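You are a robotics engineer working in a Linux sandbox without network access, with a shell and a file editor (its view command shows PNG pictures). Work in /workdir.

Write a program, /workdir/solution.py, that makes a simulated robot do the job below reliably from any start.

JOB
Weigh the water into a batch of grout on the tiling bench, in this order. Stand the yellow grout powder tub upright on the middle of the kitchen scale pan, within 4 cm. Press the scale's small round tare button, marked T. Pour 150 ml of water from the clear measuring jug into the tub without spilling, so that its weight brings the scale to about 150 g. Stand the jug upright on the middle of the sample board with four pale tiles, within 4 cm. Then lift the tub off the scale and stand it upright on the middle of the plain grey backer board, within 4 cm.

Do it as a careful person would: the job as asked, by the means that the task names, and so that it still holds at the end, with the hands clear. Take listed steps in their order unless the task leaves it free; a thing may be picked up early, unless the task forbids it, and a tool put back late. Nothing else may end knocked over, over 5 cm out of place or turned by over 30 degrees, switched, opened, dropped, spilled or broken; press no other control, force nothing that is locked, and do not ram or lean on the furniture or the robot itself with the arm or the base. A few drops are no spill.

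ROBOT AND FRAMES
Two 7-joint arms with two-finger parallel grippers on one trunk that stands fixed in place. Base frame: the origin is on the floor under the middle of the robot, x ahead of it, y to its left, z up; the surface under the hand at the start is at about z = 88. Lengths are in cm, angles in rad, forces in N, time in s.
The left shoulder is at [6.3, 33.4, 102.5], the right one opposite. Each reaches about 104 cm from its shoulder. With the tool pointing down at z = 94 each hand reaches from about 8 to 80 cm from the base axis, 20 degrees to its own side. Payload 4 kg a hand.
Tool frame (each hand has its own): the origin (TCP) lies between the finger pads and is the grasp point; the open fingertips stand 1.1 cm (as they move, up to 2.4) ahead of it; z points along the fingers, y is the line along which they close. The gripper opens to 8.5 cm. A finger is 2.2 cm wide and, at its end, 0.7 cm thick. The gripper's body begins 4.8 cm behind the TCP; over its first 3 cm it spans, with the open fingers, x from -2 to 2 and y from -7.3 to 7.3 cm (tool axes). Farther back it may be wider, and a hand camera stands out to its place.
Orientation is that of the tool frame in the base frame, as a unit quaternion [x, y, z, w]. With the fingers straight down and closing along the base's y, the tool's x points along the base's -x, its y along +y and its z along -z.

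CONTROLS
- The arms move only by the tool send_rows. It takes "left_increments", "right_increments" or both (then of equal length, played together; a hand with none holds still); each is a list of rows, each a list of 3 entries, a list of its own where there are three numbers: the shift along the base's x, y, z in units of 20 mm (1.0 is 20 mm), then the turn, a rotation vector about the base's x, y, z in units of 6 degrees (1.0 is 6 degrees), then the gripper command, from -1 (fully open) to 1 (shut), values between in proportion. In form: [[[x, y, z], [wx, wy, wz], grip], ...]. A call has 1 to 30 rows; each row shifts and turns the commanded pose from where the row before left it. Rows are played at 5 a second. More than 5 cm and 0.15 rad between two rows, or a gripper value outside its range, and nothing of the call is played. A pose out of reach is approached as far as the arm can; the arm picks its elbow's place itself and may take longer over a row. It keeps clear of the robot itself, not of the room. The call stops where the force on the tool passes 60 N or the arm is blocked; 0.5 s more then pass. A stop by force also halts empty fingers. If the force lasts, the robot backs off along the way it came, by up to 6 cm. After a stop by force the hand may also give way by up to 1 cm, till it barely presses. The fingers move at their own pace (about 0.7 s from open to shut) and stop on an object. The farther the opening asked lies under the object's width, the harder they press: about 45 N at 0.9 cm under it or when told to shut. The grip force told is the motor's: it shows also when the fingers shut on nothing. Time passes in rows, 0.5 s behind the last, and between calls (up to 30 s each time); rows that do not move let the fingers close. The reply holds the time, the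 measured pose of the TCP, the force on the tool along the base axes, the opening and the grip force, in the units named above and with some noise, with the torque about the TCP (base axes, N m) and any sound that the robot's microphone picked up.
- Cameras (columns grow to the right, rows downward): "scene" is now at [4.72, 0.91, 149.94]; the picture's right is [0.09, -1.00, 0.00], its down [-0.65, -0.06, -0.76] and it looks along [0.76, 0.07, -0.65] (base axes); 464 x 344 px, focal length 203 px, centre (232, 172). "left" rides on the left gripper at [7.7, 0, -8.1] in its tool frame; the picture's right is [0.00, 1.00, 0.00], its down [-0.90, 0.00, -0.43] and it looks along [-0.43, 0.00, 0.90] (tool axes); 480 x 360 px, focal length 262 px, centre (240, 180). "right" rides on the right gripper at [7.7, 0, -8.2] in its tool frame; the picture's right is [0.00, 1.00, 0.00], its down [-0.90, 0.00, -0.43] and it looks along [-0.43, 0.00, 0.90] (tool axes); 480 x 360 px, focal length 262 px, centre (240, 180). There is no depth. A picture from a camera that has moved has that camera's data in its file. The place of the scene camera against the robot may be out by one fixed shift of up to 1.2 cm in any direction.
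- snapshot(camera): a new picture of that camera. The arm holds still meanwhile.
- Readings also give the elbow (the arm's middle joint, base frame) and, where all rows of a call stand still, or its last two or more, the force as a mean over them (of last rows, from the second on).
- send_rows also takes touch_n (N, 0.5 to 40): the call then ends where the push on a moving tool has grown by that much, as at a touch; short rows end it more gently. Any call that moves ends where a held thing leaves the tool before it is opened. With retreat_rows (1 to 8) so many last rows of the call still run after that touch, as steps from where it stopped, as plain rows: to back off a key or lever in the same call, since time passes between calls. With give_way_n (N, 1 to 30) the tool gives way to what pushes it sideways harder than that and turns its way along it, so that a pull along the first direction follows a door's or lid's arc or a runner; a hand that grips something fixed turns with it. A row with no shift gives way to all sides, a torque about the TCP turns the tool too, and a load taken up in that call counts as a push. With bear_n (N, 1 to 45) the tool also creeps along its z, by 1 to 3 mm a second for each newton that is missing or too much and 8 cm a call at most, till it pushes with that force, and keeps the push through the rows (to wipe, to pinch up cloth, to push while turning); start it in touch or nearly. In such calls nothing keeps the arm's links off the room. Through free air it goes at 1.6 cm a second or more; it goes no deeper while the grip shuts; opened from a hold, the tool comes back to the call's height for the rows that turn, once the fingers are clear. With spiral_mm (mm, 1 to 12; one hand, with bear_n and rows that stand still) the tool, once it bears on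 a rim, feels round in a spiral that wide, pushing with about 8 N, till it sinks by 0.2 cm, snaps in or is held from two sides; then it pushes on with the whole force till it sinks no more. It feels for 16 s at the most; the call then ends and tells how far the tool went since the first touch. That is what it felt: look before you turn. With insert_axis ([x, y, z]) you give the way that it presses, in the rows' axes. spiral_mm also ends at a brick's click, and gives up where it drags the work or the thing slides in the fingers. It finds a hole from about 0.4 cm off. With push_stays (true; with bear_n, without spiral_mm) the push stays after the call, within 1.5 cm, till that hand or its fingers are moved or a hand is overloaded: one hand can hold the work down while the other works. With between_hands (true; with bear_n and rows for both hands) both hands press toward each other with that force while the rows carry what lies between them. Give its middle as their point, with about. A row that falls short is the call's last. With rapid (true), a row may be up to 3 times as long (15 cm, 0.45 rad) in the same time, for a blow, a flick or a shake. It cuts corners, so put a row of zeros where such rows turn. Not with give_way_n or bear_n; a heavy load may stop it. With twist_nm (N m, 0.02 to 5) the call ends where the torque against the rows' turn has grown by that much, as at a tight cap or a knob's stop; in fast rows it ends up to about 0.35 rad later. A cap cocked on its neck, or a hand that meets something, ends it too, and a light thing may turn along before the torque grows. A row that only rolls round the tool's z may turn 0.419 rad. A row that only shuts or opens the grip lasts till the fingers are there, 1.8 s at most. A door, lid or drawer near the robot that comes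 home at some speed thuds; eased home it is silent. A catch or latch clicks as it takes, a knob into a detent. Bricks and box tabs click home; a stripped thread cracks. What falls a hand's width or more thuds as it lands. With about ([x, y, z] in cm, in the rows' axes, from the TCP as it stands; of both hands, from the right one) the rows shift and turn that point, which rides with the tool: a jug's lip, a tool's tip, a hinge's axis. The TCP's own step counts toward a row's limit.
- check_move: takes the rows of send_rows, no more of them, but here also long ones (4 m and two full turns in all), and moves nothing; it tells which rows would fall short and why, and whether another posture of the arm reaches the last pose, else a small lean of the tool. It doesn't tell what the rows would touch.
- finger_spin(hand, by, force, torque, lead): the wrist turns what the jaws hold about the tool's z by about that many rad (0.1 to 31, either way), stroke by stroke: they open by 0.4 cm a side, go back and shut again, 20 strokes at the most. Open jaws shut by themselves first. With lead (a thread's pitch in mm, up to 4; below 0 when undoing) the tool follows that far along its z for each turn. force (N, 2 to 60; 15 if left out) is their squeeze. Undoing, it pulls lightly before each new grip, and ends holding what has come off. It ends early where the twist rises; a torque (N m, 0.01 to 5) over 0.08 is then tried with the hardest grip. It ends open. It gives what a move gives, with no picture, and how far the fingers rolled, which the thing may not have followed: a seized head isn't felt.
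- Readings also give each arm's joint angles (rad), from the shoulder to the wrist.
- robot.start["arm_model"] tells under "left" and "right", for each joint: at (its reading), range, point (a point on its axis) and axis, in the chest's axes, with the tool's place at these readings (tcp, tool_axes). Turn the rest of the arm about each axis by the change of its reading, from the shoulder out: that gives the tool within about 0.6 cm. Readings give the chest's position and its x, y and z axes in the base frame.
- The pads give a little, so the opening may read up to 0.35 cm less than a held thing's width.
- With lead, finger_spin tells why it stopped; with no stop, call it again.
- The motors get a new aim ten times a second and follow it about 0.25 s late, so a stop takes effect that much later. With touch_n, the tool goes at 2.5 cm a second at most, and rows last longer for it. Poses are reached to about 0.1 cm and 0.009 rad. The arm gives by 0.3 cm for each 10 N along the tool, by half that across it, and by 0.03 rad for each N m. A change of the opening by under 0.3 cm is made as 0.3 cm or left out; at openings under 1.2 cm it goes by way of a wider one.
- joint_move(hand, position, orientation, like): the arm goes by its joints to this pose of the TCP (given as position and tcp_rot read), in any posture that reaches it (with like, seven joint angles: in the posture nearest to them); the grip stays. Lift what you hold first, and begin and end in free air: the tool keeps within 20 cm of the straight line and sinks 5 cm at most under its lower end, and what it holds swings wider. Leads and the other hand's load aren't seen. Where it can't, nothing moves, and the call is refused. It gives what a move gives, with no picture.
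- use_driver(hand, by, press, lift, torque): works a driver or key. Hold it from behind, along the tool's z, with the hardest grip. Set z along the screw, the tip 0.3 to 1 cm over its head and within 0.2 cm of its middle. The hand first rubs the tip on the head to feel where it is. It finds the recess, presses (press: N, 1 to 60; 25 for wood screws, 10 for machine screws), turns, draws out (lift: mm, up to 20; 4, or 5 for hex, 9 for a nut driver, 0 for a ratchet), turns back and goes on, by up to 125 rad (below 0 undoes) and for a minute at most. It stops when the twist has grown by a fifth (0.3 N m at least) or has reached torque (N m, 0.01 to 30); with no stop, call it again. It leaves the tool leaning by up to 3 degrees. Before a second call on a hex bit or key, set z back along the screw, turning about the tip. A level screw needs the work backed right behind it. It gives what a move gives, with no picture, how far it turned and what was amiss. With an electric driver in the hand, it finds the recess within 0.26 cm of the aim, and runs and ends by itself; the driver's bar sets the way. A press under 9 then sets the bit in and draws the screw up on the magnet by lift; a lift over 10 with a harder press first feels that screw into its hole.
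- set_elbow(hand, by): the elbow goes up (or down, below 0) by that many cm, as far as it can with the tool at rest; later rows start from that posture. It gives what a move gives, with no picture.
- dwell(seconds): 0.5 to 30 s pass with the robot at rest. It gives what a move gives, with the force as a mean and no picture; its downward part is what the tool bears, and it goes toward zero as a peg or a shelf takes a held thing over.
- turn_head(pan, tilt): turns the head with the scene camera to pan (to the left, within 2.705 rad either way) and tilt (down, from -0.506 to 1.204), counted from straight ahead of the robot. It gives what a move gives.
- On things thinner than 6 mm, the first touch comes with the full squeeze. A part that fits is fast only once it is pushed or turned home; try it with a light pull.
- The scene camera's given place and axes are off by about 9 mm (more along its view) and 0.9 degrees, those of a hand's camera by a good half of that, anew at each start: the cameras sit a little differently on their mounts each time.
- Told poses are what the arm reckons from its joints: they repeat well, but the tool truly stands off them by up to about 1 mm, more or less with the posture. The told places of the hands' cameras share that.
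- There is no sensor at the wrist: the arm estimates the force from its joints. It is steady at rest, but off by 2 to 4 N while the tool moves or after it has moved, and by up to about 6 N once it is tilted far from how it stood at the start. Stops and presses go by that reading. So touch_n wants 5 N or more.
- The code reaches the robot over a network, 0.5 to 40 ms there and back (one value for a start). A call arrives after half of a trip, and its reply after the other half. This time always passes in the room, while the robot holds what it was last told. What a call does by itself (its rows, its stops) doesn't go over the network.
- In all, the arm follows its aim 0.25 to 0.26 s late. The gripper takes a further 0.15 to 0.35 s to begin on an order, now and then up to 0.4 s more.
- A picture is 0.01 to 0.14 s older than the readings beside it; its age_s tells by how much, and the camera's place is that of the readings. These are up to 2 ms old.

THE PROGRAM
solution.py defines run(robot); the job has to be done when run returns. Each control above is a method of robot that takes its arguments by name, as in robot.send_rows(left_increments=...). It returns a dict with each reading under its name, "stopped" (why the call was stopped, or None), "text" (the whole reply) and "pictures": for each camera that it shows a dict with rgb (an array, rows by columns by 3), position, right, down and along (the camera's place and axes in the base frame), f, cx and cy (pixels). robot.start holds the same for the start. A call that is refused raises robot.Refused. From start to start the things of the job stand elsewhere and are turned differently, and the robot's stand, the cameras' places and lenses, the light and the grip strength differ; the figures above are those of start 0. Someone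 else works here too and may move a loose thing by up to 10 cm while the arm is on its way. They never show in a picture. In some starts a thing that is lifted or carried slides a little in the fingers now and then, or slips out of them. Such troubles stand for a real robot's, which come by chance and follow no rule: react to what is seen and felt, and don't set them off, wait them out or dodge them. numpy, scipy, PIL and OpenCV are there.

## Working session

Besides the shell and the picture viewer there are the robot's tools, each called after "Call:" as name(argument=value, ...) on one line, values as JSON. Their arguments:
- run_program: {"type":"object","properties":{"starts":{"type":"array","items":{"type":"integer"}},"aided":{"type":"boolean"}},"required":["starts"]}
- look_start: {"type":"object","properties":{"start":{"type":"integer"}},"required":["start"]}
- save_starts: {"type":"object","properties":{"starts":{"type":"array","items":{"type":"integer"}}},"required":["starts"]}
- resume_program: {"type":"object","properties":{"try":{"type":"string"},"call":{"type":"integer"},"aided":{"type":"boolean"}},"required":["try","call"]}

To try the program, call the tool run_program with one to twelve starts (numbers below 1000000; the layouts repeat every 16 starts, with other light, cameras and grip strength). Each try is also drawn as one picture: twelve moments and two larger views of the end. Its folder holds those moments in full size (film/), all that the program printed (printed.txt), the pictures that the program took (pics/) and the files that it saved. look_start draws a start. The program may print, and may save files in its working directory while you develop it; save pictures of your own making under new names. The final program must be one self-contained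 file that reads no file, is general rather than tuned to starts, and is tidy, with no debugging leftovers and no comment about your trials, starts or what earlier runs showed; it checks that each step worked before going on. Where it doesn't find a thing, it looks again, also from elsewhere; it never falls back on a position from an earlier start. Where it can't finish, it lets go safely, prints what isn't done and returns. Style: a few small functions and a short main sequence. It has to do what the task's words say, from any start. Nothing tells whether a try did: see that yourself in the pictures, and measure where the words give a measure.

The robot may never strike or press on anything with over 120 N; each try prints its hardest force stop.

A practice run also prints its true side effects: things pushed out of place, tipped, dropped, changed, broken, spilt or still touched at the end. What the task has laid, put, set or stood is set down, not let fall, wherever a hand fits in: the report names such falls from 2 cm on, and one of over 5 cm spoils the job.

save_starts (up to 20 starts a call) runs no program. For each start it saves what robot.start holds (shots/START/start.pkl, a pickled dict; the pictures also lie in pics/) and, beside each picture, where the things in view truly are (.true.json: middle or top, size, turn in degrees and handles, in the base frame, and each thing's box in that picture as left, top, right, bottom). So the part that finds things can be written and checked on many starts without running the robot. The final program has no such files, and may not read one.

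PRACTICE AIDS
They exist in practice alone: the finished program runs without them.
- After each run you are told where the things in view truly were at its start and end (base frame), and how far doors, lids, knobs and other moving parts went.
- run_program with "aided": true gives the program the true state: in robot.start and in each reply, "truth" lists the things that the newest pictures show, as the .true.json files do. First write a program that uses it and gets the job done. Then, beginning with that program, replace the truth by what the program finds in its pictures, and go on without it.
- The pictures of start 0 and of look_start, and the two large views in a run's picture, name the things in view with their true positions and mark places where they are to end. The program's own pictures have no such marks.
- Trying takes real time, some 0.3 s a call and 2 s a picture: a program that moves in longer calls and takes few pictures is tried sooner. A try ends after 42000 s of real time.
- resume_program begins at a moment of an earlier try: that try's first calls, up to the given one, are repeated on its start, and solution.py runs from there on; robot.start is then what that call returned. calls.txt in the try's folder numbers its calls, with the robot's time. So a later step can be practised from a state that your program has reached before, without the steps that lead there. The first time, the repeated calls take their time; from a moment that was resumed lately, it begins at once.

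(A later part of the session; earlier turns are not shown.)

```bash
cd /workdir && cat src/20_plan.py src/30_bot.py
```

```text
# ---------------------------------------------------------------- planning

# Balls (x, y, z, radius) that cover the hand, in the tool frame, and what it carries.
HAND_BALLS = np.array([[0, 0, 0.5, 1.7], [0, 2, -3, 2.3], [0, -2, -3, 2.3], [0, 3.8, -7.5, 2.9], [0, -3.8, -7.5, 2.9],
                       [0, 0, -12, 4.2], [0, 0, -17, 4.7], [0, 0, -22.5, 4.8],
                       [8.3, 0, -9.5, 2.3], [5.5, 2.5, -17, 3], [5.5, -2.5, -17, 3]])
TUB_BALLS = np.array([[0, 0, 5, 5.3], [0, 0, 9.5, 6]])
JUG_BALLS = np.array([[-JUG_LIP, 0, -10, 5], [-JUG_LIP, 0, -3.5, 5.8], [-1.5, 0, -1, 1.7]])
CAMERA_AT, CAMERA_ALONG = np.array([7.7, 0, -8.1]), np.array([-0.428, 0, 0.904])


class Arm:
    """Kinematics of one arm, for many postures at once."""

    def __init__(self, start, hand):
        model = start["arm_model"][hand]
        chest, axes = np.array(start["chest position"]), np.array(start["chest axes"])
        self.side = HANDS[hand]
        self.at, self.limits = np.array(model["at"]), np.array(model["range"]).T
        self.axis = np.array(model["axis"]) @ axes
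        self.axis /= np.linalg.norm(self.axis, axis=1, keepdims=True)
        self.point = chest + np.array([*model["point"], model["tcp"]]) @ axes
        self.tool = Rotation.from_matrix((np.array(model["tool_axes"]) @ axes).T).as_matrix()

    def forward(self, q):
        """The points of the joints and the TCP, the joints' axes and the tool's rotation."""
        R = np.broadcast_to(np.eye(3), (len(q), 3, 3))
        points, axes = [np.broadcast_to(self.point[0], (len(q), 3))], []
        for j, K in enumerate(np.cross(np.eye(3), self.axis[:, None])):
            angle = (q[:, j] - self.at[j])[:, None, None]
            axes.append(R @ self.axis[j])
            R = R @ (np.eye(3) + np.sin(angle) * K + (1 - np.cos(angle)) * (K @ K))
            points.append(points[-1] + R @ (self.point[j + 1] - self.point[j]))
        return np.stack(points, 1), np.stack(axes, 1), R @ self.tool

    def follow(self, q, p, R, steps):
        """Move postures toward tool poses, elbow up; returns them and how far they fall short."""
        for _ in range(steps):
            points, axes, tool = self.forward(q)
            twist = Rotation.from_matrix(R @ tool.transpose(0, 2, 1)).as_rotvec()
            error = np.hstack([(p - points[:, 7]) / 30, twist])
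            size = np.linalg.norm(error, axis=1, keepdims=True)
            J = np.concatenate([np.cross(axes, points[:, 7:] - points[:, :7]) / 30, axes], 2)
            Jt = J.transpose(0, 2, 1)
            rise = np.cross(axes, points[:, 3:4] - points[:, :7])[..., 2] * (np.arange(7) < 3) / 150
            wanted = error / np.maximum(1, size / 0.5) - rotate(Jt, rise)
            q = q + rise + (J @ np.linalg.solve(Jt @ J + 1e-3 * np.eye(6), wanted[..., None]))[..., 0]
        return q, size[:, 0]

    def posture(self, p, R, other_wrist):
        """Elbow-up postures for tool poses, with either of the wrist's two solutions."""
        reach = p - 28 * R[:, :, 2] - self.point[1]
        q = vector(-self.side * np.arctan2(reach[:, 1], reach[:, 0]), 0.3, 0, 1.6, 0, 0.8, 0)
        q, short = self.follow(q, p, R, 25)
        swap = (q[:, 5] < 0) != other_wrist
        q[swap] = q[swap] * [1, 1, 1, 1, 1, -1, 1] + [0, 0, 0, 0, np.pi, 0, np.pi]
        return wrapped(q, 2 * np.pi), short

    def balls(self, q):
        """Balls that cover the arm and its hand."""
        points, _, R = self.forward(q)
        shoulder, elbow, wrist = points[:, 1], points[:, 3], points[:, 5]
        arm = [(shoulder + (elbow - shoulder) * t, r) for t, r in ((0, 7), (0.33, 5.5), (0.66, 5.5), (1, 7.5))]
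        arm += [(elbow + (wrist - elbow) * t, r) for t, r in ((0.35, 5), (0.68, 5), (1, 6.3))]
        arm = np.stack([vector(*centre.T, r) for centre, r in arm], 1)
        return np.concatenate([arm, carried(HAND_BALLS, points[:, 7], R)], 1)

    def slack(self, q):
        """How far postures stay from the ends of the joints and from a stretched elbow."""
        return np.minimum(np.minimum(q - self.limits[0], self.limits[1] - q).min(-1), q[..., 3] - 0.25)


def carried(balls, p, R):
    centres = p[..., None, :] + balls[:, :3] @ np.swapaxes(R, -1, -2)
    return np.concatenate([centres, np.broadcast_to(balls[:, 3:], (*centres.shape[:-1], 1))], -1)


def block(x, y, z, radius=0.0):
    """An obstacle: a box over the given ranges, widened sideways by a radius."""
    return np.array([np.mean(x), np.mean(y), np.mean(z), np.ptp(x) / 2, np.ptp(y) / 2, np.ptp(z) / 2, radius])


def clearance(balls, blocks, others=()):
    """The least gap of each set of balls to the blocks and to other balls."""
    x, y, z, r = np.moveaxis(balls.astype(np.float32), -1, 0).copy()
    gap = np.full(x.shape, 50, np.float32)
    for cx, cy, cz, hx, hy, hz, radius in np.array(blocks, np.float32).reshape(-1, 7):
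        side = np.sqrt(np.maximum(abs(x - cx) - hx, 0) ** 2 + np.maximum(abs(y - cy) - hy, 0) ** 2) - radius
        gap = np.minimum(gap, np.sqrt(np.maximum(side, 0) ** 2 + np.maximum(abs(z - cz) - hz, 0) ** 2))
    for cx, cy, cz, radius in np.array(others, np.float32).reshape(-1, 4):
        gap = np.minimum(gap, np.sqrt((x - cx) ** 2 + (y - cy) ** 2 + (z - cz) ** 2) - radius)
    return (gap - r).min(-1)


def obstacles(seen, without=None):
    """The room and the things on the bench as blocks."""
    blocks = [block((0, 150), (-150, 150), (0, BENCH)), block(0, 0, (0, 140), 6), block(0, 0, (138, 165), 11)]
    if "shelf" in seen:
        x, y = seen["shelf"][:2]
        blocks += [block((x + 17, 150), (-150, 150), (0, 200)), block((x - 2, 150), (-150, y + 2), (SHELF_UNDER, 200)),
                   block((x + 9, 150), (-150, y + 2), (109, 200))]
    if "cutter" in seen:
        x, y = seen["cutter"][:2]
        blocks += [block((x - 10, x + 10), (-150, y), (0, 91)), block((x - 6, x + 6), (-150, y - 1.5), (0, 102)),
                   block((x - 2, x + 2), (-150, y - 10), (0, 109.5), 2), block((x, x + 22), (-150, y - 15), (0, 108))]
    if without != "tub" and "tub" in seen:
        blocks.append(block(*seen["tub"][:2], (0, floor_at(seen, seen["tub"]) + TUB_HEIGHT), 6))
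    if without != "jug" and "jug" in seen:
        top = floor_at(seen, seen["jug"]) + JUG_HEIGHT
        for along, radius in ((0, 5.8), (5, 2.5), (-8.5, 1.8)):
            blocks.append(block(*placed(seen["jug"], (along, 0))[:2], (0, top), radius))
    return blocks


def between(keys, step, turn):
    """Fill in a path of keys (x, y, z, yaw, pitch) along its last axis but one; also gives each one's place in it."""
    change = np.diff(keys, axis=-2)
    need = np.maximum(np.linalg.norm(change[..., :3], axis=-1) / step, np.linalg.norm(change[..., 3:], axis=-1) / turn)
    counts = np.ceil(need.reshape(-1, need.shape[-1]).max(0) + 1e-6).astype(int)
    legs = np.repeat(np.arange(len(counts)), counts)
    part = np.concatenate([np.arange(1, n + 1) / n for n in counts])
    return keys[..., legs, :] + change[..., legs, :] * part[:, None], legs + part


def tool_poses(keys, offset, frame):
    """Tool poses for keys of a point that rides with the tool; offset and frame give the tool in that point's axes."""
    R = turned(keys[..., 3], keys[..., 4])
    return keys[..., :3] + rotate(R, offset), R @ frame


def rate_paths(bot, hand, way, seen, thing):
    """Rate many ways of one hand by their clearance and the slack left in the joints."""
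    arm, count = bot.arms[hand], len(way.keys)
    others = bot.balls(bot.other(hand))
    q, short = arm.posture(*tool_poses(way.keys[:, 0], way.offset, way.frame), way.other_wrist)
    first, slack = q, arm.slack(q)
    swing = bot.joints(hand) + (q - bot.joints(hand))[:, None] * np.linspace(0.2, 1, 7)[:, None]
    gap = clearance(arm.balls(swing.reshape(-1, 7)), obstacles(seen), others).reshape(count, -1).min(1) - 1.5
    keys, places = between(way.keys, 7, 18)
    p, R = tool_poses(keys, way.offset[:, None], way.frame[:, None])
    blocks, postures, travel = obstacles(seen, thing), [], 0
    for k, place in enumerate(places):
        before = q
        q, error = arm.follow(q, p[:, k], R[:, k], 3)
        postures.append(q)
        travel = travel + abs(q - before).sum(1)
        short, slack = np.maximum(short, error), np.minimum(slack, arm.slack(q))
        gap = np.minimum(gap, clearance(arm.balls(q), blocks, others))
        if any(low <= place <= high for low, high in way.loaded):
            load = carried(way.load, keys[:, k, :3], turned(keys[:, k, 3], keys[:, k, 4]))
            gap = np.minimum(gap, clearance(load, blocks[1:], others))
    safety = np.minimum(np.minimum(gap, slack * 15), (0.03 - short) * 250)
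    score = np.minimum(safety, 4) + 0.1 * np.minimum(gap, 8) + np.minimum(slack, 0.5) - 0.04 * travel - way.cost
    return [SimpleNamespace(hand=hand, score=score[i], safety=safety[i], posture=first[i], keys=way.keys[i],
                            offset=way.offset[i], frame=way.frame[i], places=places,
                            postures=np.array([each[i] for each in postures])) for i in range(count)]


def search(bot, propose, seen, thing=None, hands=HANDS, count=400):
    """Safe plans, best first. propose(hand, dice) makes ways out of rows of numbers from 0 to 1."""
    found, planned_for = [], dict(seen)
    for hand in hands:
        dice = bot.random.random((count, 10))
        for spread in (0.15, 0.08, 0.04, 0):
            plans = rate_paths(bot, hand, propose(hand, dice.T), seen, thing)
            for plan, thrown in zip(plans, dice):
                plan.propose, plan.dice, plan.seen = propose, thrown, planned_for
            found += [plan for plan in plans if plan.safety > 0.3]
            best = np.argsort([-plan.score for plan in plans])[:count // 25]
            dice = np.repeat(dice[best], 10, 0)
            dice = np.clip(dice + bot.random.normal(0, spread, dice.shape), 0, 1)
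    return sorted(found, key=lambda plan: -plan.score)


def refresh(plan):
    """Lay a plan's keys out anew for where things were last seen."""
    plan.keys = plan.propose(plan.hand, plan.dice[:, None]).keys[0]


def span(die, low, high):
    return low + (high - low) * die


def outward(hand, place):
    """The yaw from a shoulder toward a place."""
    return bearing([place[0] - 6.3, place[1] - 33.4 * HANDS[hand]])


def stack_keys(*keys):
    return np.stack(np.broadcast_arrays(*keys), 1)


def shifted(key, shift):
    return key + np.concatenate([shift, np.zeros((*np.shape(shift)[:-1], 2))], -1)


def halfway(a, b, die_x, die_y):
    return shifted((a + b) / 2, 25 * vector(2 * die_x - 1, 2 * die_y - 1, 0) ** 3)


def tub_ways(seen, onto):
    """Pinch the tub's slanted wall at the side of its rim and carry it low to a goal. The keys are of its foot."""
    def propose(hand, dice):
        tub, goal = seen["tub"], seen[onto]
        lean, side, flipped = span(dice[0], 28, 58), np.where(dice[1] < 0.5, 1, -1), dice[2] < 0.3
        frame = Rotation.from_euler("x", -5.5 * side[:, None], degrees=True).as_matrix() @ tool_frame(0, lean, flipped)
        depth = np.interp(lean, [35, 45, 58], [2.2, 1.5, 0.4])
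        offset = vector(0.2, side * (5.7 - 0.1 * depth), TUB_HEIGHT - depth)
        yaw_from = outward(hand, tub) + span(dice[3], -100, 100)
        yaw_to = outward(hand, goal) + span(dice[4], -100, 100)
        pick, put = vector(*tub[:2], floor_at(seen, tub), yaw_from, 0), vector(*goal[:2], TOPS[onto], yaw_to, 0)
        lifted, over = vector(*tub[:2], CARRY, yaw_from, 0), vector(*goal[:2], TOPS[onto] + 3, yaw_to, 0)
        back_from, back_to = (rotate(turned(yaw), [-1, 0, 0]) for yaw in (yaw_from, yaw_to))
        keys = stack_keys(shifted(pick, 9 * back_from + [0, 0, 13]), shifted(pick, 2 * back_from + [0, 0, 6]), pick,
                          lifted, halfway(lifted, over, *dice[5:7]), over, put,
                          shifted(put, 2 * back_to + [0, 0, 5]), shifted(put, 14 * back_to + [0, 0, 6]))
        detour = np.linalg.norm(np.diff(keys[:, 3:6, :2], axis=1), axis=2).sum(1)
        return SimpleNamespace(keys=keys, offset=offset, frame=frame, other_wrist=dice[7] < 0.5, load=TUB_BALLS,
                               loaded=[(3.3, 5)], cost=0.02 * detour + 0.3 * flipped - 0.7 * depth)
    return propose


POUR_PATH = np.array([[0, -9, 6], [30, -3.5, 5], [45, -2.2, 4.4], [55, -1.8, 3.4], [65, -1.8, 2.9], [100, -1.8, 2.6]])


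def pour_key(tub, yaw, pitch):
    """The key of the jug's lip at a pitch; POUR_PATH holds pitch, reach from the tub's axis, height over its rim."""
    ahead, up = (np.interp(pitch, POUR_PATH[:, 0], column) for column in POUR_PATH.T[1:])
    lip = rotate(turned(yaw), vector(ahead, 0, up)) + [tub[0], tub[1], TOPS["scale"] + TUB_HEIGHT]
    return vector(*np.moveaxis(lip, -1, 0), yaw, pitch)


def standing_key(place, foot, yaw):
    """The key of the jug's lip when the jug stands upright at a place."""
    lip = rotate(turned(yaw), [JUG_LIP, 0, JUG_HEIGHT]) + [place[0], place[1], foot]
    return vector(*np.moveaxis(lip, -1, 0), yaw, 0)


def jug_ways(seen, pouring, any_yaw=False):
    """Take the handle's upright bar from the side, pour if asked, and go to the tiles. The keys are of the lip."""
    def propose(hand, dice):
        lean, side = span(dice[0], 58, 80), np.where(dice[1] < 0.5, 90, -90)
        frame = turned(0, -3) @ tool_frame(side, lean)
        offset = [-JUG_LIP - JUG_BAR, 0, 9.3 - JUG_HEIGHT] - 0.9 * frame[:, :, 2]
        start = outward(hand, seen["jug"])
        yaw_from = start - side + (span(dice[9], -90, 90) if any_yaw else wrapped(seen["jug"][2] + side - start))
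        yaw_pour = np.where(side > 0, span(dice[2], -180, -130), span(dice[2], -40, -8))
        yaw_to = outward(hand, seen["tiles"]) + span(dice[3], -110, 60) - side
        pick = standing_key(seen["jug"], floor_at(seen, seen["jug"]), yaw_from)
        put = standing_key(seen["tiles"], TOPS["tiles"], yaw_to)
        lifted, over = standing_key(seen["jug"], CARRY, yaw_from), standing_key(seen["tiles"], CARRY + 0.5, yaw_to)
        back_from, back_to = (-rotate(turned(yaw), frame[:, :, 2]) for yaw in (yaw_from, yaw_to))
        if pouring:
            ready = pour_key(seen["tub"], yaw_pour, 0)
            tilts = [pour_key(seen["tub"], yaw_pour, pitch) for pitch in (45, 85, 45)]
            middle = [halfway(lifted, ready, *dice[4:6]), ready, *tilts, ready, halfway(ready, over, *dice[6:8])]
        else:
            middle = [halfway(lifted, over, *dice[4:6])]
        keys = stack_keys(shifted(pick, 12 * back_from + [0, 0, 8]), shifted(pick, 6 * back_from), pick, lifted,
                          *middle, over, put, shifted(put, 6 * back_to), shifted(put, 10 * back_to + [0, 0, 9]))
        detour = np.linalg.norm(np.diff(keys[:, 3:-3, :2], axis=1), axis=2).sum(1)
        loaded = [(3.3, 4.7), (9.3, 11)] if pouring else [(3.3, 5)]
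        return SimpleNamespace(keys=keys, offset=offset, frame=frame, other_wrist=dice[8] < 0.5, load=JUG_BALLS,
                               loaded=loaded, cost=0.015 * detour + 0.01 * abs(wrapped(yaw_from - seen["jug"][2])))
    return propose


def turn_ways(seen, yaw):
    """Pinch the handle from above and turn the jug where it stands. The keys are of its foot."""
    def propose(hand, dice):
        frame = tool_frame(0, span(dice[0], 0, 20), dice[1] < 0.5)
        turn = wrapped(yaw - seen["jug"][2])
        turn = np.where(dice[2] < 0.7, turn, turn - 360 * np.sign(turn))
        foot = floor_at(seen, seen["jug"])
        pick, put = (vector(*seen["jug"][:2], foot, seen["jug"][2] + part * turn, 0) for part in (0, 1))
        up = np.array([0, 0, 1.0])
        keys = stack_keys(shifted(pick, 17 * up), shifted(pick, 8 * up), pick, put, shifted(put, 13 * up))
        return SimpleNamespace(keys=keys, offset=vector(-9.0, 0, np.full(len(turn), 11.3)), frame=frame,
                               other_wrist=dice[3] < 0.3, loaded=[], cost=0.005 * abs(turn))
    return propose


def button_ways(seen):
    """Come down on the tare button with shut fingers. The keys are of the fingertips' lowest edge."""
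    def propose(hand, dice):
        button = placed(seen["scale"], BUTTON_AT, BUTTON_TOP)
        lean, flipped = span(dice[0], 8, 22), dice[1] < 0.5
        yaw = seen["scale"][2] + span(dice[2], -70, 110)
        frame = tool_frame(0, lean, flipped)
        offset = -2.4 * frame[:, :, 2] + rotate(turned(0, -lean), [0.8, 0, 0])
        on, back = vector(*button, yaw, 0), -rotate(turned(yaw), frame[:, :, 2])
        keys = stack_keys(shifted(on, 17 * back), shifted(on, 4 * back), shifted(on, np.array([0, 0, 1.5])))
        return SimpleNamespace(keys=keys, offset=offset, frame=frame, other_wrist=dice[3] < 0.5, loaded=[], cost=0.02 * lean)
    return propose


def view_ways(target, yaws=(-70, 70), leans=(5, 35), distances=(32, 42), keep_right=100):
    """Point a hand's camera at a target, with the fingers right of a given y. The keys are of the camera."""
    def propose(hand, dice):
        yaw, lean, distance = span(dice[0], *yaws), span(dice[1], *leans), span(dice[2], *distances)
        camera = target - tool_frame(yaw, lean)[:, :, 2] * distance[:, None]
        flipped = dice[3] < 0.3
        frame = tool_frame(span(dice[4], -20, 20), lean + np.where(flipped, -1, 1) * span(dice[5], 10, 22), flipped)
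        key = vector(*camera.T, yaw, 0)
        keys = stack_keys(shifted(key, np.array([0, 0, 8.0])), key)
        inward = (camera + rotate(turned(yaw) @ frame, [0, 0, 2] - CAMERA_AT))[:, 1] - keep_right
        return SimpleNamespace(keys=keys, offset=-frame @ CAMERA_AT, frame=frame, other_wrist=dice[6] < 0.5, loaded=[],
                               cost=0.1 * distance + 0.5 * np.maximum(inward, 0))
    return propose
# ---------------------------------------------------------------- moving

class Bot:
    """The robot with its latest readings, what it holds, its cameras' errors and how well it has seen things."""

    def __init__(self, robot):
        self.robot, self.last = robot, dict(robot.start)
        self.arms = {hand: Arm(robot.start, hand) for hand in HANDS}
        self.grip, self.held, self.plan = dict.fromkeys(HANDS, -1.0), None, None
        self.errors, self.doubts = dict.fromkeys(("scene", *HANDS), np.zeros(6)), {}
        self.random = np.random.default_rng(0)

    def call(self, control, **arguments):
        self.last.update(getattr(self.robot, control)(**arguments))
        return self.last["stopped"]

    def other(self, hand):
        return "left" if hand == "right" else "right"

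    def joints(self, hand):
        return np.array(self.last[hand + "_joint angles"])

    def balls(self, hand):
        return self.arms[hand].balls(self.joints(hand)[None])[0]

    def pose(self, hand):
        return np.array(self.last[hand + "_position"]), Rotation.from_quat(self.last[hand + "_tcp_rot"]).as_matrix()

    def rows(self, hand, p, R, start=None, split=True):
        """Rows that lead through poses, from a start pose or else from where the tool is."""
        rows, (p0, R0) = [], start or self.pose(hand)
        for p1, R1 in zip(p, R):
            shift, turn = p1 - p0, Rotation.from_matrix(R1 @ R0.T).as_rotvec()
            n = 1 + split * int(max(np.linalg.norm(shift) / 4.8, np.linalg.norm(turn) / 0.145))
            rows += [[(shift / n / 2).tolist(), (np.degrees(turn) / n / 6).tolist(), self.grip[hand]]] * n
            p0, R0 = p1, R1
        return rows

    def play(self, hand, rows, **options):
        """Send rows; returns why they were stopped, or None."""
        for first in range(0, len(rows), 30):
            stopped = self.call("send_rows", **{hand + "_increments": rows[first:first + 30]}, **options)
            if stopped:
                return stopped
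        return None

    def shift(self, hand, by, **options):
        p, R = self.pose(hand)
        return self.play(hand, self.rows(hand, [p + by], [R]), **options)

    def fingers(self, hand, opening):
        """Drive the fingers to an opening in cm; returns the opening they reach."""
        self.grip[hand] = 1 - opening / 4.25
        self.play(hand, [[[0, 0, 0], [0, 0, 0], self.grip[hand]]])
        return self.last[hand + "_opening"]

    def swing(self, hand, p, R, posture):
        """Go to a pose by the joints; returns whether the arm got there."""
        try:
            stopped = self.call("joint_move", hand=hand, position=p.tolist(),
                                orientation=Rotation.from_matrix(R).as_quat().tolist(), like=posture.tolist())
        except self.robot.Refused:
            return False
        return not stopped

    def look(self, camera):
        self.call("snapshot", camera=camera)
        return self.last["pictures"][camera]


def move(bot, plan, keys, **options):
    """Send a plan's hand through keys; returns why it was stopped, or None."""
    poses = tool_poses(np.reshape(keys, (-1, 5)), plan.offset, plan.frame) if len(keys) else ([], [])
    return bot.play(plan.hand, bot.rows(plan.hand, *poses), **options)


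def go(bot, plan, keys, step=3.0, turn=6.0, **options):
    """Follow keys from the first on, in rows of a given shift and turn at most."""
    return move(bot, plan, between(keys, step, turn)[0], **options)


def reachable(bot, plan):
    keys = np.repeat(plan.keys, 2, 0)
    rows = bot.rows(plan.hand, *tool_poses((keys[1:-1] + keys[2:]) / 2, plan.offset, plan.frame), split=False)
    return "fall short" not in bot.robot.check_move(**{plan.hand + "_increments": rows})["text"]


def begin(bot, plans, what):
    """Bring a hand to the start of the best plan that the robot confirms it can follow."""
    tried = []
    for plan in plans:
        if len(tried) < 8 and all(plan.hand != old.hand or abs(plan.dice - old.dice).max() > 0.15 for old in tried):
            if tried and plan.hand != tried[-1].hand:
                park(bot, tried[-1].hand)
            tried.append(plan)
            if bot.swing(plan.hand, *tool_poses(plan.keys[0], plan.offset, plan.frame), plan.posture) and reachable(bot, plan):
                return plan
    raise Trouble(f"found no safe way to {what}")


def park(bot, hand):
    """Put a hand up at its own side, out of the way and out of the head's view."""
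    p, R = np.array([36, 58 * HANDS[hand], 126.0]), tool_frame(25 * HANDS[hand], 25)
    now = bot.pose(hand)[0]
    if np.linalg.norm(now - p) < 1:
        return
    if now[2] < 116:
        bot.shift(hand, [min(0, 52 - now[0]), 0, 0])
        bot.shift(hand, [0, 0, 116 - now[2]])
    if not bot.swing(hand, p, R, bot.arms[hand].posture(p[None], R[None], False)[0][0]):
        bot.play(hand, bot.rows(hand, [p], [R]))
```

```bash
cd /workdir && cat src/40_steps.py; cat dev/e7.py; cat dev/nopour.py
```

```text
# ---------------------------------------------------------------- looking around

def observe(bot, seen, *cameras):
    return set().union(*[notice(bot, seen, camera) for camera in cameras])


def inspect(bot, seen, target, hands=HANDS, **limits):
    """Bring a hand's camera near a point and look; returns the names of the things found."""
    plan = begin(bot, search(bot, view_ways(target, **limits), seen, hands=hands), "look closer")
    go(bot, plan, plan.keys[:2])
    return observe(bot, seen, plan.hand)


def survey(bot, seen, *needed):
    """Look over the bench with the hands aside, and from elsewhere till the needed things are found."""
    for hand in HANDS:
        park(bot, hand)
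    missing = set(needed) - observe(bot, seen, "scene")
    for hand, side in HANDS.items():
        if missing:
            for name in missing:
                seen.pop(name, None)
            for pan in (0.45 * side, 0):
                bot.call("turn_head", pan=pan, tilt=HEAD_TILT)
                missing -= observe(bot, seen, "scene")
        if missing:
            missing -= inspect(bot, seen, vector(60, 20 * side, BENCH), [hand], yaws=(-20, 20), leans=(20, 30), distances=(52, 60))
            park(bot, hand)
    if missing:
        raise Trouble("could not find the " + " or the ".join(sorted(missing)))


def get_bearings(bot, seen):
    """Find everything, and learn how the cameras sit: the hands' from the fingers, the head's from the hands'."""
    for hand in HANDS:
        views = [(View(bot.robot.start["pictures"][hand], np.zeros(6)), *bot.pose(hand))]
        park(bot, hand)
        bot.errors[hand] = hand_error([*views, (View(bot.look(hand), np.zeros(6)), *bot.pose(hand))])
    bot.call("turn_head", pan=0, tilt=HEAD_TILT)
    survey(bot, seen, *LOOKS)
    for name in ("jug", "scale", "tiles", "tub", "backer"):
        if bot.doubts[name] > CLOSE:
            close_look(bot, seen, name)
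            for hand in HANDS:
                park(bot, hand)
            view = view_of(bot, "scene")
            known = {thing: seen[thing] for thing in MARKS if bot.doubts[thing] < CLOSE}
            bot.errors["scene"] = head_error(view, sightings(view, seen, MARKS), known)
            view.correct(bot.errors["scene"])
            seen.update({thing: pose for thing, (pose, _) in sightings(view, seen, ("cutter", "shelf")).items()})


def close_look(bot, seen, name):
    """Look at a thing with a hand's camera, from further places if need be, till its pose is well known."""
    bot.doubts[name] = 3
    limits = {} if name == "jug" else dict(leans=(20, 42), distances=(38, 46))
    for yaws in ((-70, 70), (-70, -20), (20, 70)):
        inspect(bot, seen, placed(seen[name], MARKS[name]), yaws=yaws, **limits)
        if bot.doubts[name] < CLOSE:
            return
        survey(bot, seen, name)


def changed(before, seen):
    """Whether something has moved too far for a plan to stay good."""
    return any(apart(before[name], seen[name]) > 3 for name in MARKS)


# ---------------------------------------------------------------- handling

def take_hold(bot, seen, plan, name, opening, width):
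    """Close in on a thing, looking on the way, and grip it; returns whether the hand has it."""
    plan.opening, plan.width, plan.sunk, reached = opening, width, 0, 0
    bot.fingers(plan.hand, opening)
    for step in (2.5, 1.2):
        found = name in observe(bot, seen, "scene", plan.hand)
        if not found or changed(plan.seen, seen) or abs(wrapped(seen[name][2] - plan.seen[name][2])) > 15:
            break
        refresh(plan)
        reached += 1
        if go(bot, plan, plan.keys[reached - 1:reached + 1], step, touch_n=15):
            break
    else:
        bot.fingers(plan.hand, 0)
        if gripping(bot, plan):
            bot.held, bot.plan = name, plan
            return True
        bot.fingers(plan.hand, opening)
    move(bot, plan, plan.keys[:reached][::-1])
    return False


def gripping(bot, plan):
    return plan.width[0] < bot.last[plan.hand + "_opening"] < plan.width[1]


def well_held(bot, plan):
    """Whether the load still sits in the fingers as it was taken."""
    slid, lean = slip_of(view_of(bot, plan.hand), bot, plan)
    plan.sunk = max(0, slid) + 0.1 * lean
    return gripping(bot, plan) and slid < 1.1 and lean < 9


def carry(bot, seen, plan, keys, step=2.0):
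    """Carry the load in short legs; returns whether it got there well held and with nothing else moved."""
    dense = between(keys, step, 5)[0]
    for leg in np.array_split(dense, 1 + len(dense) // 5):
        stopped = move(bot, plan, leg)
        if not well_held(bot, plan) or stopped:
            return False
        observe(bot, seen, "scene")
        if changed(plan.seen, seen):
            return False
    return True


def lift(bot, seen, plan):
    return carry(bot, seen, plan, plan.keys[2:4], 1.4)


def level_key(bot, seen, plan):
    """The nearest key of the carrying path at which the load would stand on one level."""
    keys = np.vstack([plan.keys[3], between(plan.keys[3:-3], 1, 3)[0]])
    feet = keys[:, :3] - rotate(turned(keys[:, 3]), ABOVE_FOOT[bot.held])
    uneven = np.ptp(floor_at(seen, feet[:, None] + rotate(turned(np.arange(0, 360, 30)), [5.8, 0, 0])), axis=1)
    away = np.linalg.norm(tool_poses(keys, plan.offset, plan.frame)[0] - bot.pose(plan.hand)[0], axis=1)
    return keys[np.argmin(away + 100 * (uneven + keys[:, 4]))]


def let_go(bot, seen, plan, key=None):
    """Set the load down under a key, or at the nearest level place, open the fingers and draw back."""
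    hand, name = plan.hand, bot.held
    if bot.last[hand + "_opening"] > 0.2:
        key = level_key(bot, seen, plan) if key is None else key
        foot = key[:3] - rotate(turned(key[3]), ABOVE_FOOT[name])
        up = np.array([0, 0, 1.0, 0, 0])
        put = key - (foot[2] - floor_at(seen, foot)) * up
        near = put + (plan.sunk + 1) * up
        above = np.maximum(key + max(0, plan.sunk - 1) * up, near)
        move(bot, plan, [above], touch_n=20)
        if not go(bot, plan, np.array([above, near]), 0.5, touch_n=20):
            go(bot, plan, np.array([near, put]), 0.3, touch_n=10)
        bot.fingers(hand, min(plan.opening, 3.2))
        seen[name], bot.doubts[name] = vector(*foot[:2], key[3] if name == "jug" else 0), CLOSE
    p, R = bot.pose(hand)
    turn = turned(bearing((R @ plan.frame.T)[:, 0]) - plan.keys[-3, 3])
    bot.play(hand, bot.rows(hand, p + rotate(turn, plan.keys[-2:, :3] - plan.keys[-3, :3]), [R, R]))
    bot.held = None
    observe(bot, seen, hand)


def deliver(bot, seen, plan, first):
    """Carry the load from a key of its plan to the goal and set it down, or earlier if there is trouble."""
    arrived = first is not None and carry(bot, seen, plan, plan.keys[first:-3])
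    if arrived:
        observe(bot, seen, plan.hand)
        arrived = not changed(plan.seen, seen)
    if arrived:
        refresh(plan)
    let_go(bot, seen, plan, plan.keys[-4] if arrived else None)


def grip_jug(bot, seen, pouring):
    """Take the jug by its handle; returns the plan, or None if that failed or the jug had to be turned first."""
    hands = ["left"] if pouring else HANDS
    close_look(bot, seen, "jug")
    survey(bot, seen)
    plans = search(bot, jug_ways(seen, pouring), seen, "jug", hands)
    if not plans or plans[0].safety < 1.5:
        better = search(bot, jug_ways(seen, pouring, any_yaw=True), seen, "jug", hands)
        if better and (not plans or better[0].safety > plans[0].safety + 0.7):
            turn_jug(bot, seen, better[0].keys[2, 3])
            return None
    if pouring:
        inspect(bot, seen, placed(seen["scale"], DISPLAY_AT, TOPS["scale"]), ["right"], yaws=(55, 110), leans=(32, 48),
                distances=(23, 36), keep_right=seen["scale"][1] - 12)
        plans = search(bot, jug_ways(seen, pouring), seen, "jug", hands)
    plan = begin(bot, plans, "carry the jug")
    return plan if take_hold(bot, seen, plan, "jug", 2.8, (0.6, 1.35)) else None


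def turn_jug(bot, seen, yaw):
    """Turn the jug where it stands, by its handle."""
    plan = begin(bot, search(bot, turn_ways(seen, yaw), seen, "jug"), "turn the jug")
    if take_hold(bot, seen, plan, "jug", 6, (1.5, 3)):
        bot.held, seen["jug"] = None, vector(*seen["jug"][:2], yaw)
        go(bot, plan, plan.keys[2:4], 2, 4)
        bot.fingers(plan.hand, 5)
        bot.shift(plan.hand, [0, 0, 13])


def read_scale(bot, seen):
    return weight(View(bot.look("right"), bot.errors["right"]), seen)


def tilt(bot, seen, plan, pitch, step=3.0):
    """Tilt the jug over the tub to a pitch; returns why it was stopped, or None."""
    pitches = np.linspace(plan.pitch, pitch, 2 + int(abs(pitch - plan.pitch) / step))[1:]
    p, R = tool_poses(pour_key(seen["tub"], plan.keys[5, 3], np.append(plan.pitch, pitches)), plan.offset, plan.frame)
    plan.pitch = pitch
    return bot.play(plan.hand, bot.rows(plan.hand, p[1:], R[1:], start=(p[0], R[0])))


def trickle(bot, seen, plan, grams):
    """Tilt on, the slower the less is missing, till the water on its way makes up the weight; returns whether it did."""
    history, unread = [(bot.last["time"], grams)], 0
    while gripping(bot, plan) and unread < 4 and plan.pitch < LAST_PITCH:
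        flow = max(0, grams - history[-3:][0][1]) / max(0.8, history[-1][0] - history[-3:][0][0])
        if grams + 0.8 * flow > WATER - 3:
            return True
        step = np.clip((WATER - grams - 1.8 * flow) / 70, 0.25 if flow < 3 else 0, 2 if grams < 3 else 1)
        if tilt(bot, seen, plan, plan.pitch + (0 if unread else step)):
            break
        reading = read_scale(bot, seen)
        unread = unread + 1 if reading is None else 0
        if reading is not None:
            grams = reading
            history.append((bot.last["time"], grams))
    return False


def pour(bot, seen, plan):
    """Pour by the scale's display and bring the jug upright again; returns the last reading, or None."""
    observe(bot, seen, "right")
    plan.pitch, resume, going = 0, FIRST_PITCH, not changed(plan.seen, seen)
    grams = read_scale(bot, seen)
    for _ in range(5):
        if not going or grams is None or grams > WATER - LEEWAY:
            break
        going = not tilt(bot, seen, plan, resume) and trickle(bot, seen, plan, grams)
        resume = plan.pitch - 1
        tilt(bot, seen, plan, plan.pitch - 9)
        bot.call("dwell", seconds=0.8)
        grams = read_scale(bot, seen)
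    tilt(bot, seen, plan, 0, 4)
    return read_scale(bot, seen)


# ---------------------------------------------------------------- the steps

def stand_tub(bot, seen, goal):
    for _ in range(ATTEMPTS):
        survey(bot, seen, "tub", goal)
        if apart(seen["tub"], seen[goal]) < CENTRED:
            return
        plan = begin(bot, search(bot, tub_ways(seen, goal), seen, "tub"), "move the tub")
        if take_hold(bot, seen, plan, "tub", 3.6, (0.3, 1.8)):
            deliver(bot, seen, plan, 3 if lift(bot, seen, plan) else None)
    raise Trouble("the tub does not stand where it should")


def tare(bot, seen):
    for _ in range(ATTEMPTS):
        plan = begin(bot, search(bot, button_ways(seen), seen, hands=["right"]), "press the tare button")
        bot.fingers("right", 0)
        for reached in range(2):
            if "scale" not in observe(bot, seen, "right") or changed(plan.seen, seen):
                break
            refresh(plan)
            go(bot, plan, plan.keys[reached:reached + 2])
        else:
            bot.shift("right", [0, 0, -1])
            bot.play("right", [[[0, 0, -0.075], [0, 0, 0], 1]] * 8, touch_n=10)
        move(bot, plan, plan.keys[:reached + 1][::-1])
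        if read_scale(bot, seen) in (0, 1):
            return
        stand_tub(bot, seen, "scale")
    raise Trouble("the display does not show zero")


def add_water(bot, seen):
    for _ in range(ATTEMPTS):
        stand_tub(bot, seen, "scale")
        plan = grip_jug(bot, seen, True)
        if plan:
            ready = lift(bot, seen, plan) and carry(bot, seen, plan, plan.keys[3:6])
            grams = pour(bot, seen, plan) if ready else None
            poured = grams is not None and grams > WATER - LEEWAY - 2
            deliver(bot, seen, plan, 9 if poured else None)
            if poured:
                print(f"The scale shows {grams} g" + (", which is too much." if grams > 1.1 * WATER else "."))
                return
    raise Trouble("the weight is not reached")


def stand_jug(bot, seen):
    for _ in range(ATTEMPTS):
        survey(bot, seen, "jug", "tiles")
        if apart(seen["jug"], seen["tiles"]) < CENTRED:
            return
        plan = grip_jug(bot, seen, False)
        if plan:
            deliver(bot, seen, plan, 3 if lift(bot, seen, plan) else None)
    raise Trouble("the jug does not stand where it should")


def run(robot):
    bot, seen = Bot(robot), {}
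    steps = [("find the things", get_bearings),
             ("stand the tub on the scale", stand_tub, "scale"),
             ("tare the scale", tare),
             ("pour the water", add_water),
             ("stand the jug on the sample board", stand_jug),
             ("stand the tub on the backer board", stand_tub, "backer"),
             ("check that the jug still stands on the sample board", stand_jug)]
    for index, (_, step, *goal) in enumerate(steps):
        try:
            step(bot, seen, *goal)
        except (Trouble, robot.Refused) as trouble:
            print(f"Stopped: {trouble}. Not done:", "; ".join(each[0] for each in steps[index:]))
            if bot.held:
                let_go(bot, seen, bot.plan)
            break
    for hand in HANDS:
        park(bot, hand)


import pickle, traceback, time, sys
np.set_printoptions(precision=1,suppress=True,linewidth=170)
NAMES=dict(tub='grout powder tub',jug='measuring jug',scale='kitchen scale pan',tiles='tiled sample board',backer='backer board',cutter='tile snapper carriage')
LOG=[]; ST={}; FULL=open('full.txt','w')
def tag():
    tags=[]; f=sys._getframe()
    while f and f.f_code.co_name!='run': tags.append(f.f_code.co_name); f=f.f_back
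    return '/'.join(t for t in tags[::-1] if t[0] not in '<_' and t not in('tag','say','observe','notice','view_of','look','call','play'))
def say(loud,*a):
    s=f"{ST['bot'].last['time']:.0f}s "+' '.join(str(x) for x in a); print(s,file=FULL,flush=True)
    if loud: print(s[:150])
def tpose(k,t):
    c=t.get('centre',t.get('top')); a=np.radians(t.get('yaw',0))
    if k=='jug': return np.array([c[0]-1.35*np.cos(a),c[1]-1.35*np.sin(a),wrapped(t['yaw']+180)])
    if k=='cutter': return np.array([c[0],c[1]+10,0])
    if k=='scale': return np.array([c[0],c[1],wrapped(t['yaw']+90)])
    return np.array([c[0],c[1],t['yaw']*(k!='tub')],float)
_look=Bot.look
def _look2(bot,cam):
    pic=_look(bot,cam); p=bot.plan
    LOG.append(dict(cam=cam,tag=tag(),read={k:v for k,v in bot.last.items() if k not in('pictures','arm_model','text')},seen=dict(ST.get('seen',{})),held=bot.held,errors=dict(bot.errors),doubts=dict(bot.doubts),**(dict(offset=p.offset,frame=p.frame) if bot.held else {})))
    return pic
Bot.look=_look2
_notice=notice
def notice(bot,seen,cam):
    ST['seen']=seen; old=dict(seen); found=_notice(bot,seen,cam); line=[]
    for k in seen:
        t=next((t for t in bot.last.get('truth',[]) if t['name']==NAMES.get(k)),None); new=k not in old or seen[k] is not old[k]
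        if t and k!=bot.held:
            d=seen[k]-tpose(k,t); d[2]=wrapped(d[2],360 if k=='jug' else 180); line.append(f"{k}{'*'*new}{'?'*(k not in found)} {d}")
            if 'get_bearings' not in tag() and (apart(d,(0,0))>1.5 or k=='jug' and abs(d[2])>12 and 'jug/take' in tag()) and ST.get(k)!=tuple(d.round()): ST[k]=tuple(d.round()); say(1,'WRONG',k,d,cam,tag()[-36:])
        if k in old and apart(seen[k],old[k])>2 and 'get_bearings' not in tag(): say(1,'moved',k,seen[k]-old[k],cam,tag()[-36:])
    say(0,len(LOG)-1,cam,tag(),*line)
    return found
_well=well_held
def well_held(bot,plan):
    ok=_well(bot,plan); say(not ok,'held',ok,bot.held,f"sunk {plan.sunk:.1f} op {bot.last[plan.hand+'_opening']}",tag()[-30:]); return ok
_take=take_hold
def take_hold(bot,seen,plan,*a):
    ok=_take(bot,seen,plan,*a); say(not ok,'take',ok,a[0],plan.hand,f"safety {plan.safety:.1f} op {bot.last[plan.hand+'_opening']} f {bot.last[plan.hand+'_grasp_force']:.0f}"); return ok
_read=read_scale
def read_scale(bot,seen):
    w=_read(bot,seen); p=bot.plan; more=''
    if bot.held=='jug':
        foot,R=load_pose(bot,p); more=f"pitch {getattr(p,'pitch',0):.1f} meas {np.degrees(np.arcsin(-R[2,0])):.1f} lip {foot+R@ABOVE_FOOT['jug']-[*seen['tub'][:2],101.8]} op {bot.last['left_opening']}"
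        ST.setdefault('pour',[]).append(f"{getattr(p,'pitch',0):.0f}:{w}")
    say(0,f"({bot.last['time']:.1f}) weight",w,more); return w
_call=Bot.call
def _call2(bot,control,**k):
    ST['bot']=bot; s=_call(bot,control,**k)
    if s and ('as much as was asked' not in s or k.get('touch_n')==15): say(1,control,s[:70],tag()[-30:])
    return s
Bot.call=_call2
_run=run
def _run2(robot):
    t0=time.time()
    try: _run(robot)
    except Exception: print(traceback.format_exc()[-500:])
    print(' '.join(ST.get('pour',[]))[-260:])
    pickle.dump(LOG,open('log.pkl','wb')); say(1,'end',len(LOG),'pics',round(time.time()-t0),'s real')
run=_run2

def pour(bot,seen,plan):
    observe(bot,seen,'right'); plan.pitch=0; w=read_scale(bot,seen)
    for a in(20,21,22,23,24,25,26): tilt(bot,seen,plan,a); read_scale(bot,seen)
    tilt(bot,seen,plan,0,4); return 150 if w is not None and not changed(plan.seen,seen) else None
```

```bash
cd /workdir && ls runs | tr '\n' ' '; cat dev/data.py dev/log.py dev/i4.py dev/show.py; grep -n "held\|take" runs/009_start16/full.txt | cut -c1-150; grep -n "weight" runs/009_start21/full.txt | cut -c1-150
```

```text
002_start13 003_start9 004_start9 005_start3 006_start13 007_start0 007_start1 007_start2 007_start4 007_start5 007_start6 007_start7 007_start8 008_start10 008_start101 008_start11 008_start12 008_start14 008_start15 008_start204 008_start29 008_start3 008_start318 008_start6 008_start9 009_start16 009_start21 exec(open('dev/log.py').read())
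RUNS=sorted(glob.glob('runs/007_start*')+glob.glob('runs/008_start*')); RUNS.remove('runs/007_start6')
NAMES=dict(tub='grout powder tub',jug='measuring jug',scale='kitchen scale pan',tiles='tiled sample board',backer='backer board',cutter='tile snapper carriage')
def tpose(k,t):
    c=t.get('centre',t.get('top')); a=np.radians(t.get('yaw',0))
    if k=='jug': return np.array([c[0]-1.35*np.cos(a),c[1]-1.35*np.sin(a),(t['yaw']+360)%360-180])
    if k=='cutter': return np.array([c[0],c[1]+10,0])
    if k=='scale': return np.array([c[0],c[1],(t['yaw']+270)%360-180])
    return np.array([c[0],c[1],t['yaw']*(k!='tub')],float)
def loadt(run):
    L=load(run)
    for i,e in enumerate(L):
        e['true']=dict(e['seen']); e['run']=run; e['i']=i
        if 'held' not in e: e['held']=(('tub' if e['tag'].startswith('stand_tub') else 'jug') if any(w in e['tag'] for w in('lift','deliver','pour')) else None); e['tag']+='/well_held' if ('lift' in e['tag'] or 'offset' in e) else ''
        for k,n in NAMES.items():
            if n in e['T']: e['true'][k]=tpose(k,e['T'][n])
    for k in list(NAMES)+['shelf']:
        first=next(e['true'][k] for e in L if k in e['true'])
        for e in L: e['true'].setdefault(k,first)
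    return L
def proj(p,P):
    d=np.asarray(P,float)-p['position']; z=d@p['along']
    return np.stack([p['cx']+p['f']*(d@p['right'])/z,p['cy']+p['f']*(d@p['down'])/z],-1)-0.5
def tile(ims,cols):
    h=max(i.shape[0] for i in ims); w=max(i.shape[1] for i in ims); out=np.zeros((h*((len(ims)+cols-1)//cols),w*cols,3),np.uint8)
    for k,i in enumerate(ims): out[k//cols*h:k//cols*h+i.shape[0],k%cols*w:k%cols*w+i.shape[1]]=i
    cv2.imwrite('dev/m.png',out[...,::-1])
def crop(e,P,r,size):
    p=e['pic']; c=proj(p,P); rr=r*p['f']/((np.asarray(P)-p['position'])@p['along']); s=size/2/rr
    return cv2.warpAffine(p['rgb'],np.array([[s,0,size/2-s*c[0]],[0,s,size/2-s*c[1]]]),(size,size),flags=cv2.INTER_CUBIC)
import pickle,glob,json,cv2,numpy as np
def load(run):
    L=pickle.load(open(run+'/log.pkl','rb')); fs=[f for f in sorted(glob.glob(run+'/pics/*.png')) if '/000_' not in f]
    assert len(fs)==len(L),(len(fs),len(L))
    for e,f in zip(L,fs):
        e['file']=f; e['pic']={k:(np.array(v) if isinstance(v,list) else v) for k,v in json.load(open(f[:-4]+'.json')).items()}
        e['pic']['rgb']=cv2.imread(f)[...,::-1].copy(); e['T']={t['name']:t for t in e['read'].get('truth',[])}
    return L
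exec(open('dev/v0.py').read())
res=[]
for run in RUNS[7:]:
    for e in loadt(run):
        if 'd' not in e: continue
        jug=e['held']=='jug'; plan=SimpleNamespace(hand=e['cam'],offset=e['offset'],frame=turned(0,-3*jug)@e['frame'])
        res.append((jug,*slip_of(mkview(e),Rec(e),plan),-e['d'][2]-0.4*jug,e['T'][NAMES[e['held']]]['tilt']*('pour' not in e['tag'])))
res=np.array(res)
for j in(0,1):
    r=res[res[:,0]==j]; d=r[:,1]-r[:,3]; print(j,d.mean().round(2),d.std().round(2),d.min().round(2),d.max().round(2),'lean when firm',np.percentile(r[r[:,3]<0.7,2],[50,95,100]),'slid',r[r[:,3]>0.8,1:].round(1).tolist())
exec(open('dev/data.py').read())
import sys
L=load(sys.argv[1]); ims=[]
for i in map(int,sys.argv[3:]):
    im=L[i]['pic']['rgb'].copy(); cv2.putText(im,f"{i} {L[i]['read']['time']:.0f}s {L[i]['tag'][-34:]}",(3,14),0,0.5,(0,255,255)); ims.append(im)
tile(ims,int(sys.argv[2]))
7:78s 12 scene stand_tub/take_hold/take_hold tub [-0.4 -0.1  0. ] jug [ 0.1 -0.1  0.7] tiles [ 0.3  0.1 -0.5] scale [-0.2 -0.2  1.2] backer [-0.5  0. 
8:78s 13 left stand_tub/take_hold/take_hold tub* [-0.  -0.1  0. ] jug? [ 0.1 -0.1  0.7] tiles? [ 0.3  0.1 -0.5] scale? [-0.2 -0.2  1.2] backer [-0.5  
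9:83s 14 scene stand_tub/take_hold/take_hold tub [-0.  -0.1  0. ] jug [ 0.1 -0.1  0.7] tiles [ 0.3  0.1 -0.5] scale [-0.2 -0.2  1.2] backer [-0.5  0. 
10:83s 15 left stand_tub/take_hold/take_hold tub* [0.1 0.1 0. ] jug? [ 0.1 -0.1  0.7] tiles? [ 0.3  0.1 -0.5] scale? [-0.2 -0.2  1.2] backer? [-0.5  0
11:88s take True tub left safety 4.9 op 0.72 f 40
12:90s held True tub sunk 1.1 op 0.45 stand_tub/lift/carry/well_held
14:92s held True tub sunk 1.0 op 0.45 nd_tub/deliver/carry/well_held
16:94s held False tub sunk 0.0 op 0.27 nd_tub/deliver/carry/well_held
29:130s (130.3) weight 0 
56:234s (234.2) weight 0 pitch 0.0 meas 0.1 lip [8.2 3.6 6.1] op 0.99
57:238s (237.5) weight 0 pitch 20.0 meas 19.7 lip [4.8 2.  5.4] op 0.99
58:238s (238.2) weight 0 pitch 21.0 meas 21.2 lip [4.6 2.  5.2] op 0.99
59:239s (239.0) weight 0 pitch 22.0 meas 21.9 lip [4.5 1.9 5.3] op 0.99
60:240s (239.7) weight 0 pitch 23.0 meas 22.9 lip [4.3 1.9 5.3] op 0.99
61:241s (240.6) weight 0 pitch 24.0 meas 24.0 lip [4.1 1.8 5.2] op 0.99
62:242s (241.5) weight 0 pitch 25.0 meas 24.9 lip [4.  1.7 5.2] op 0.99
63:243s (243.0) weight 0 pitch 26.0 meas 26.0 lip [3.8 1.6 5.2] op 0.99
```

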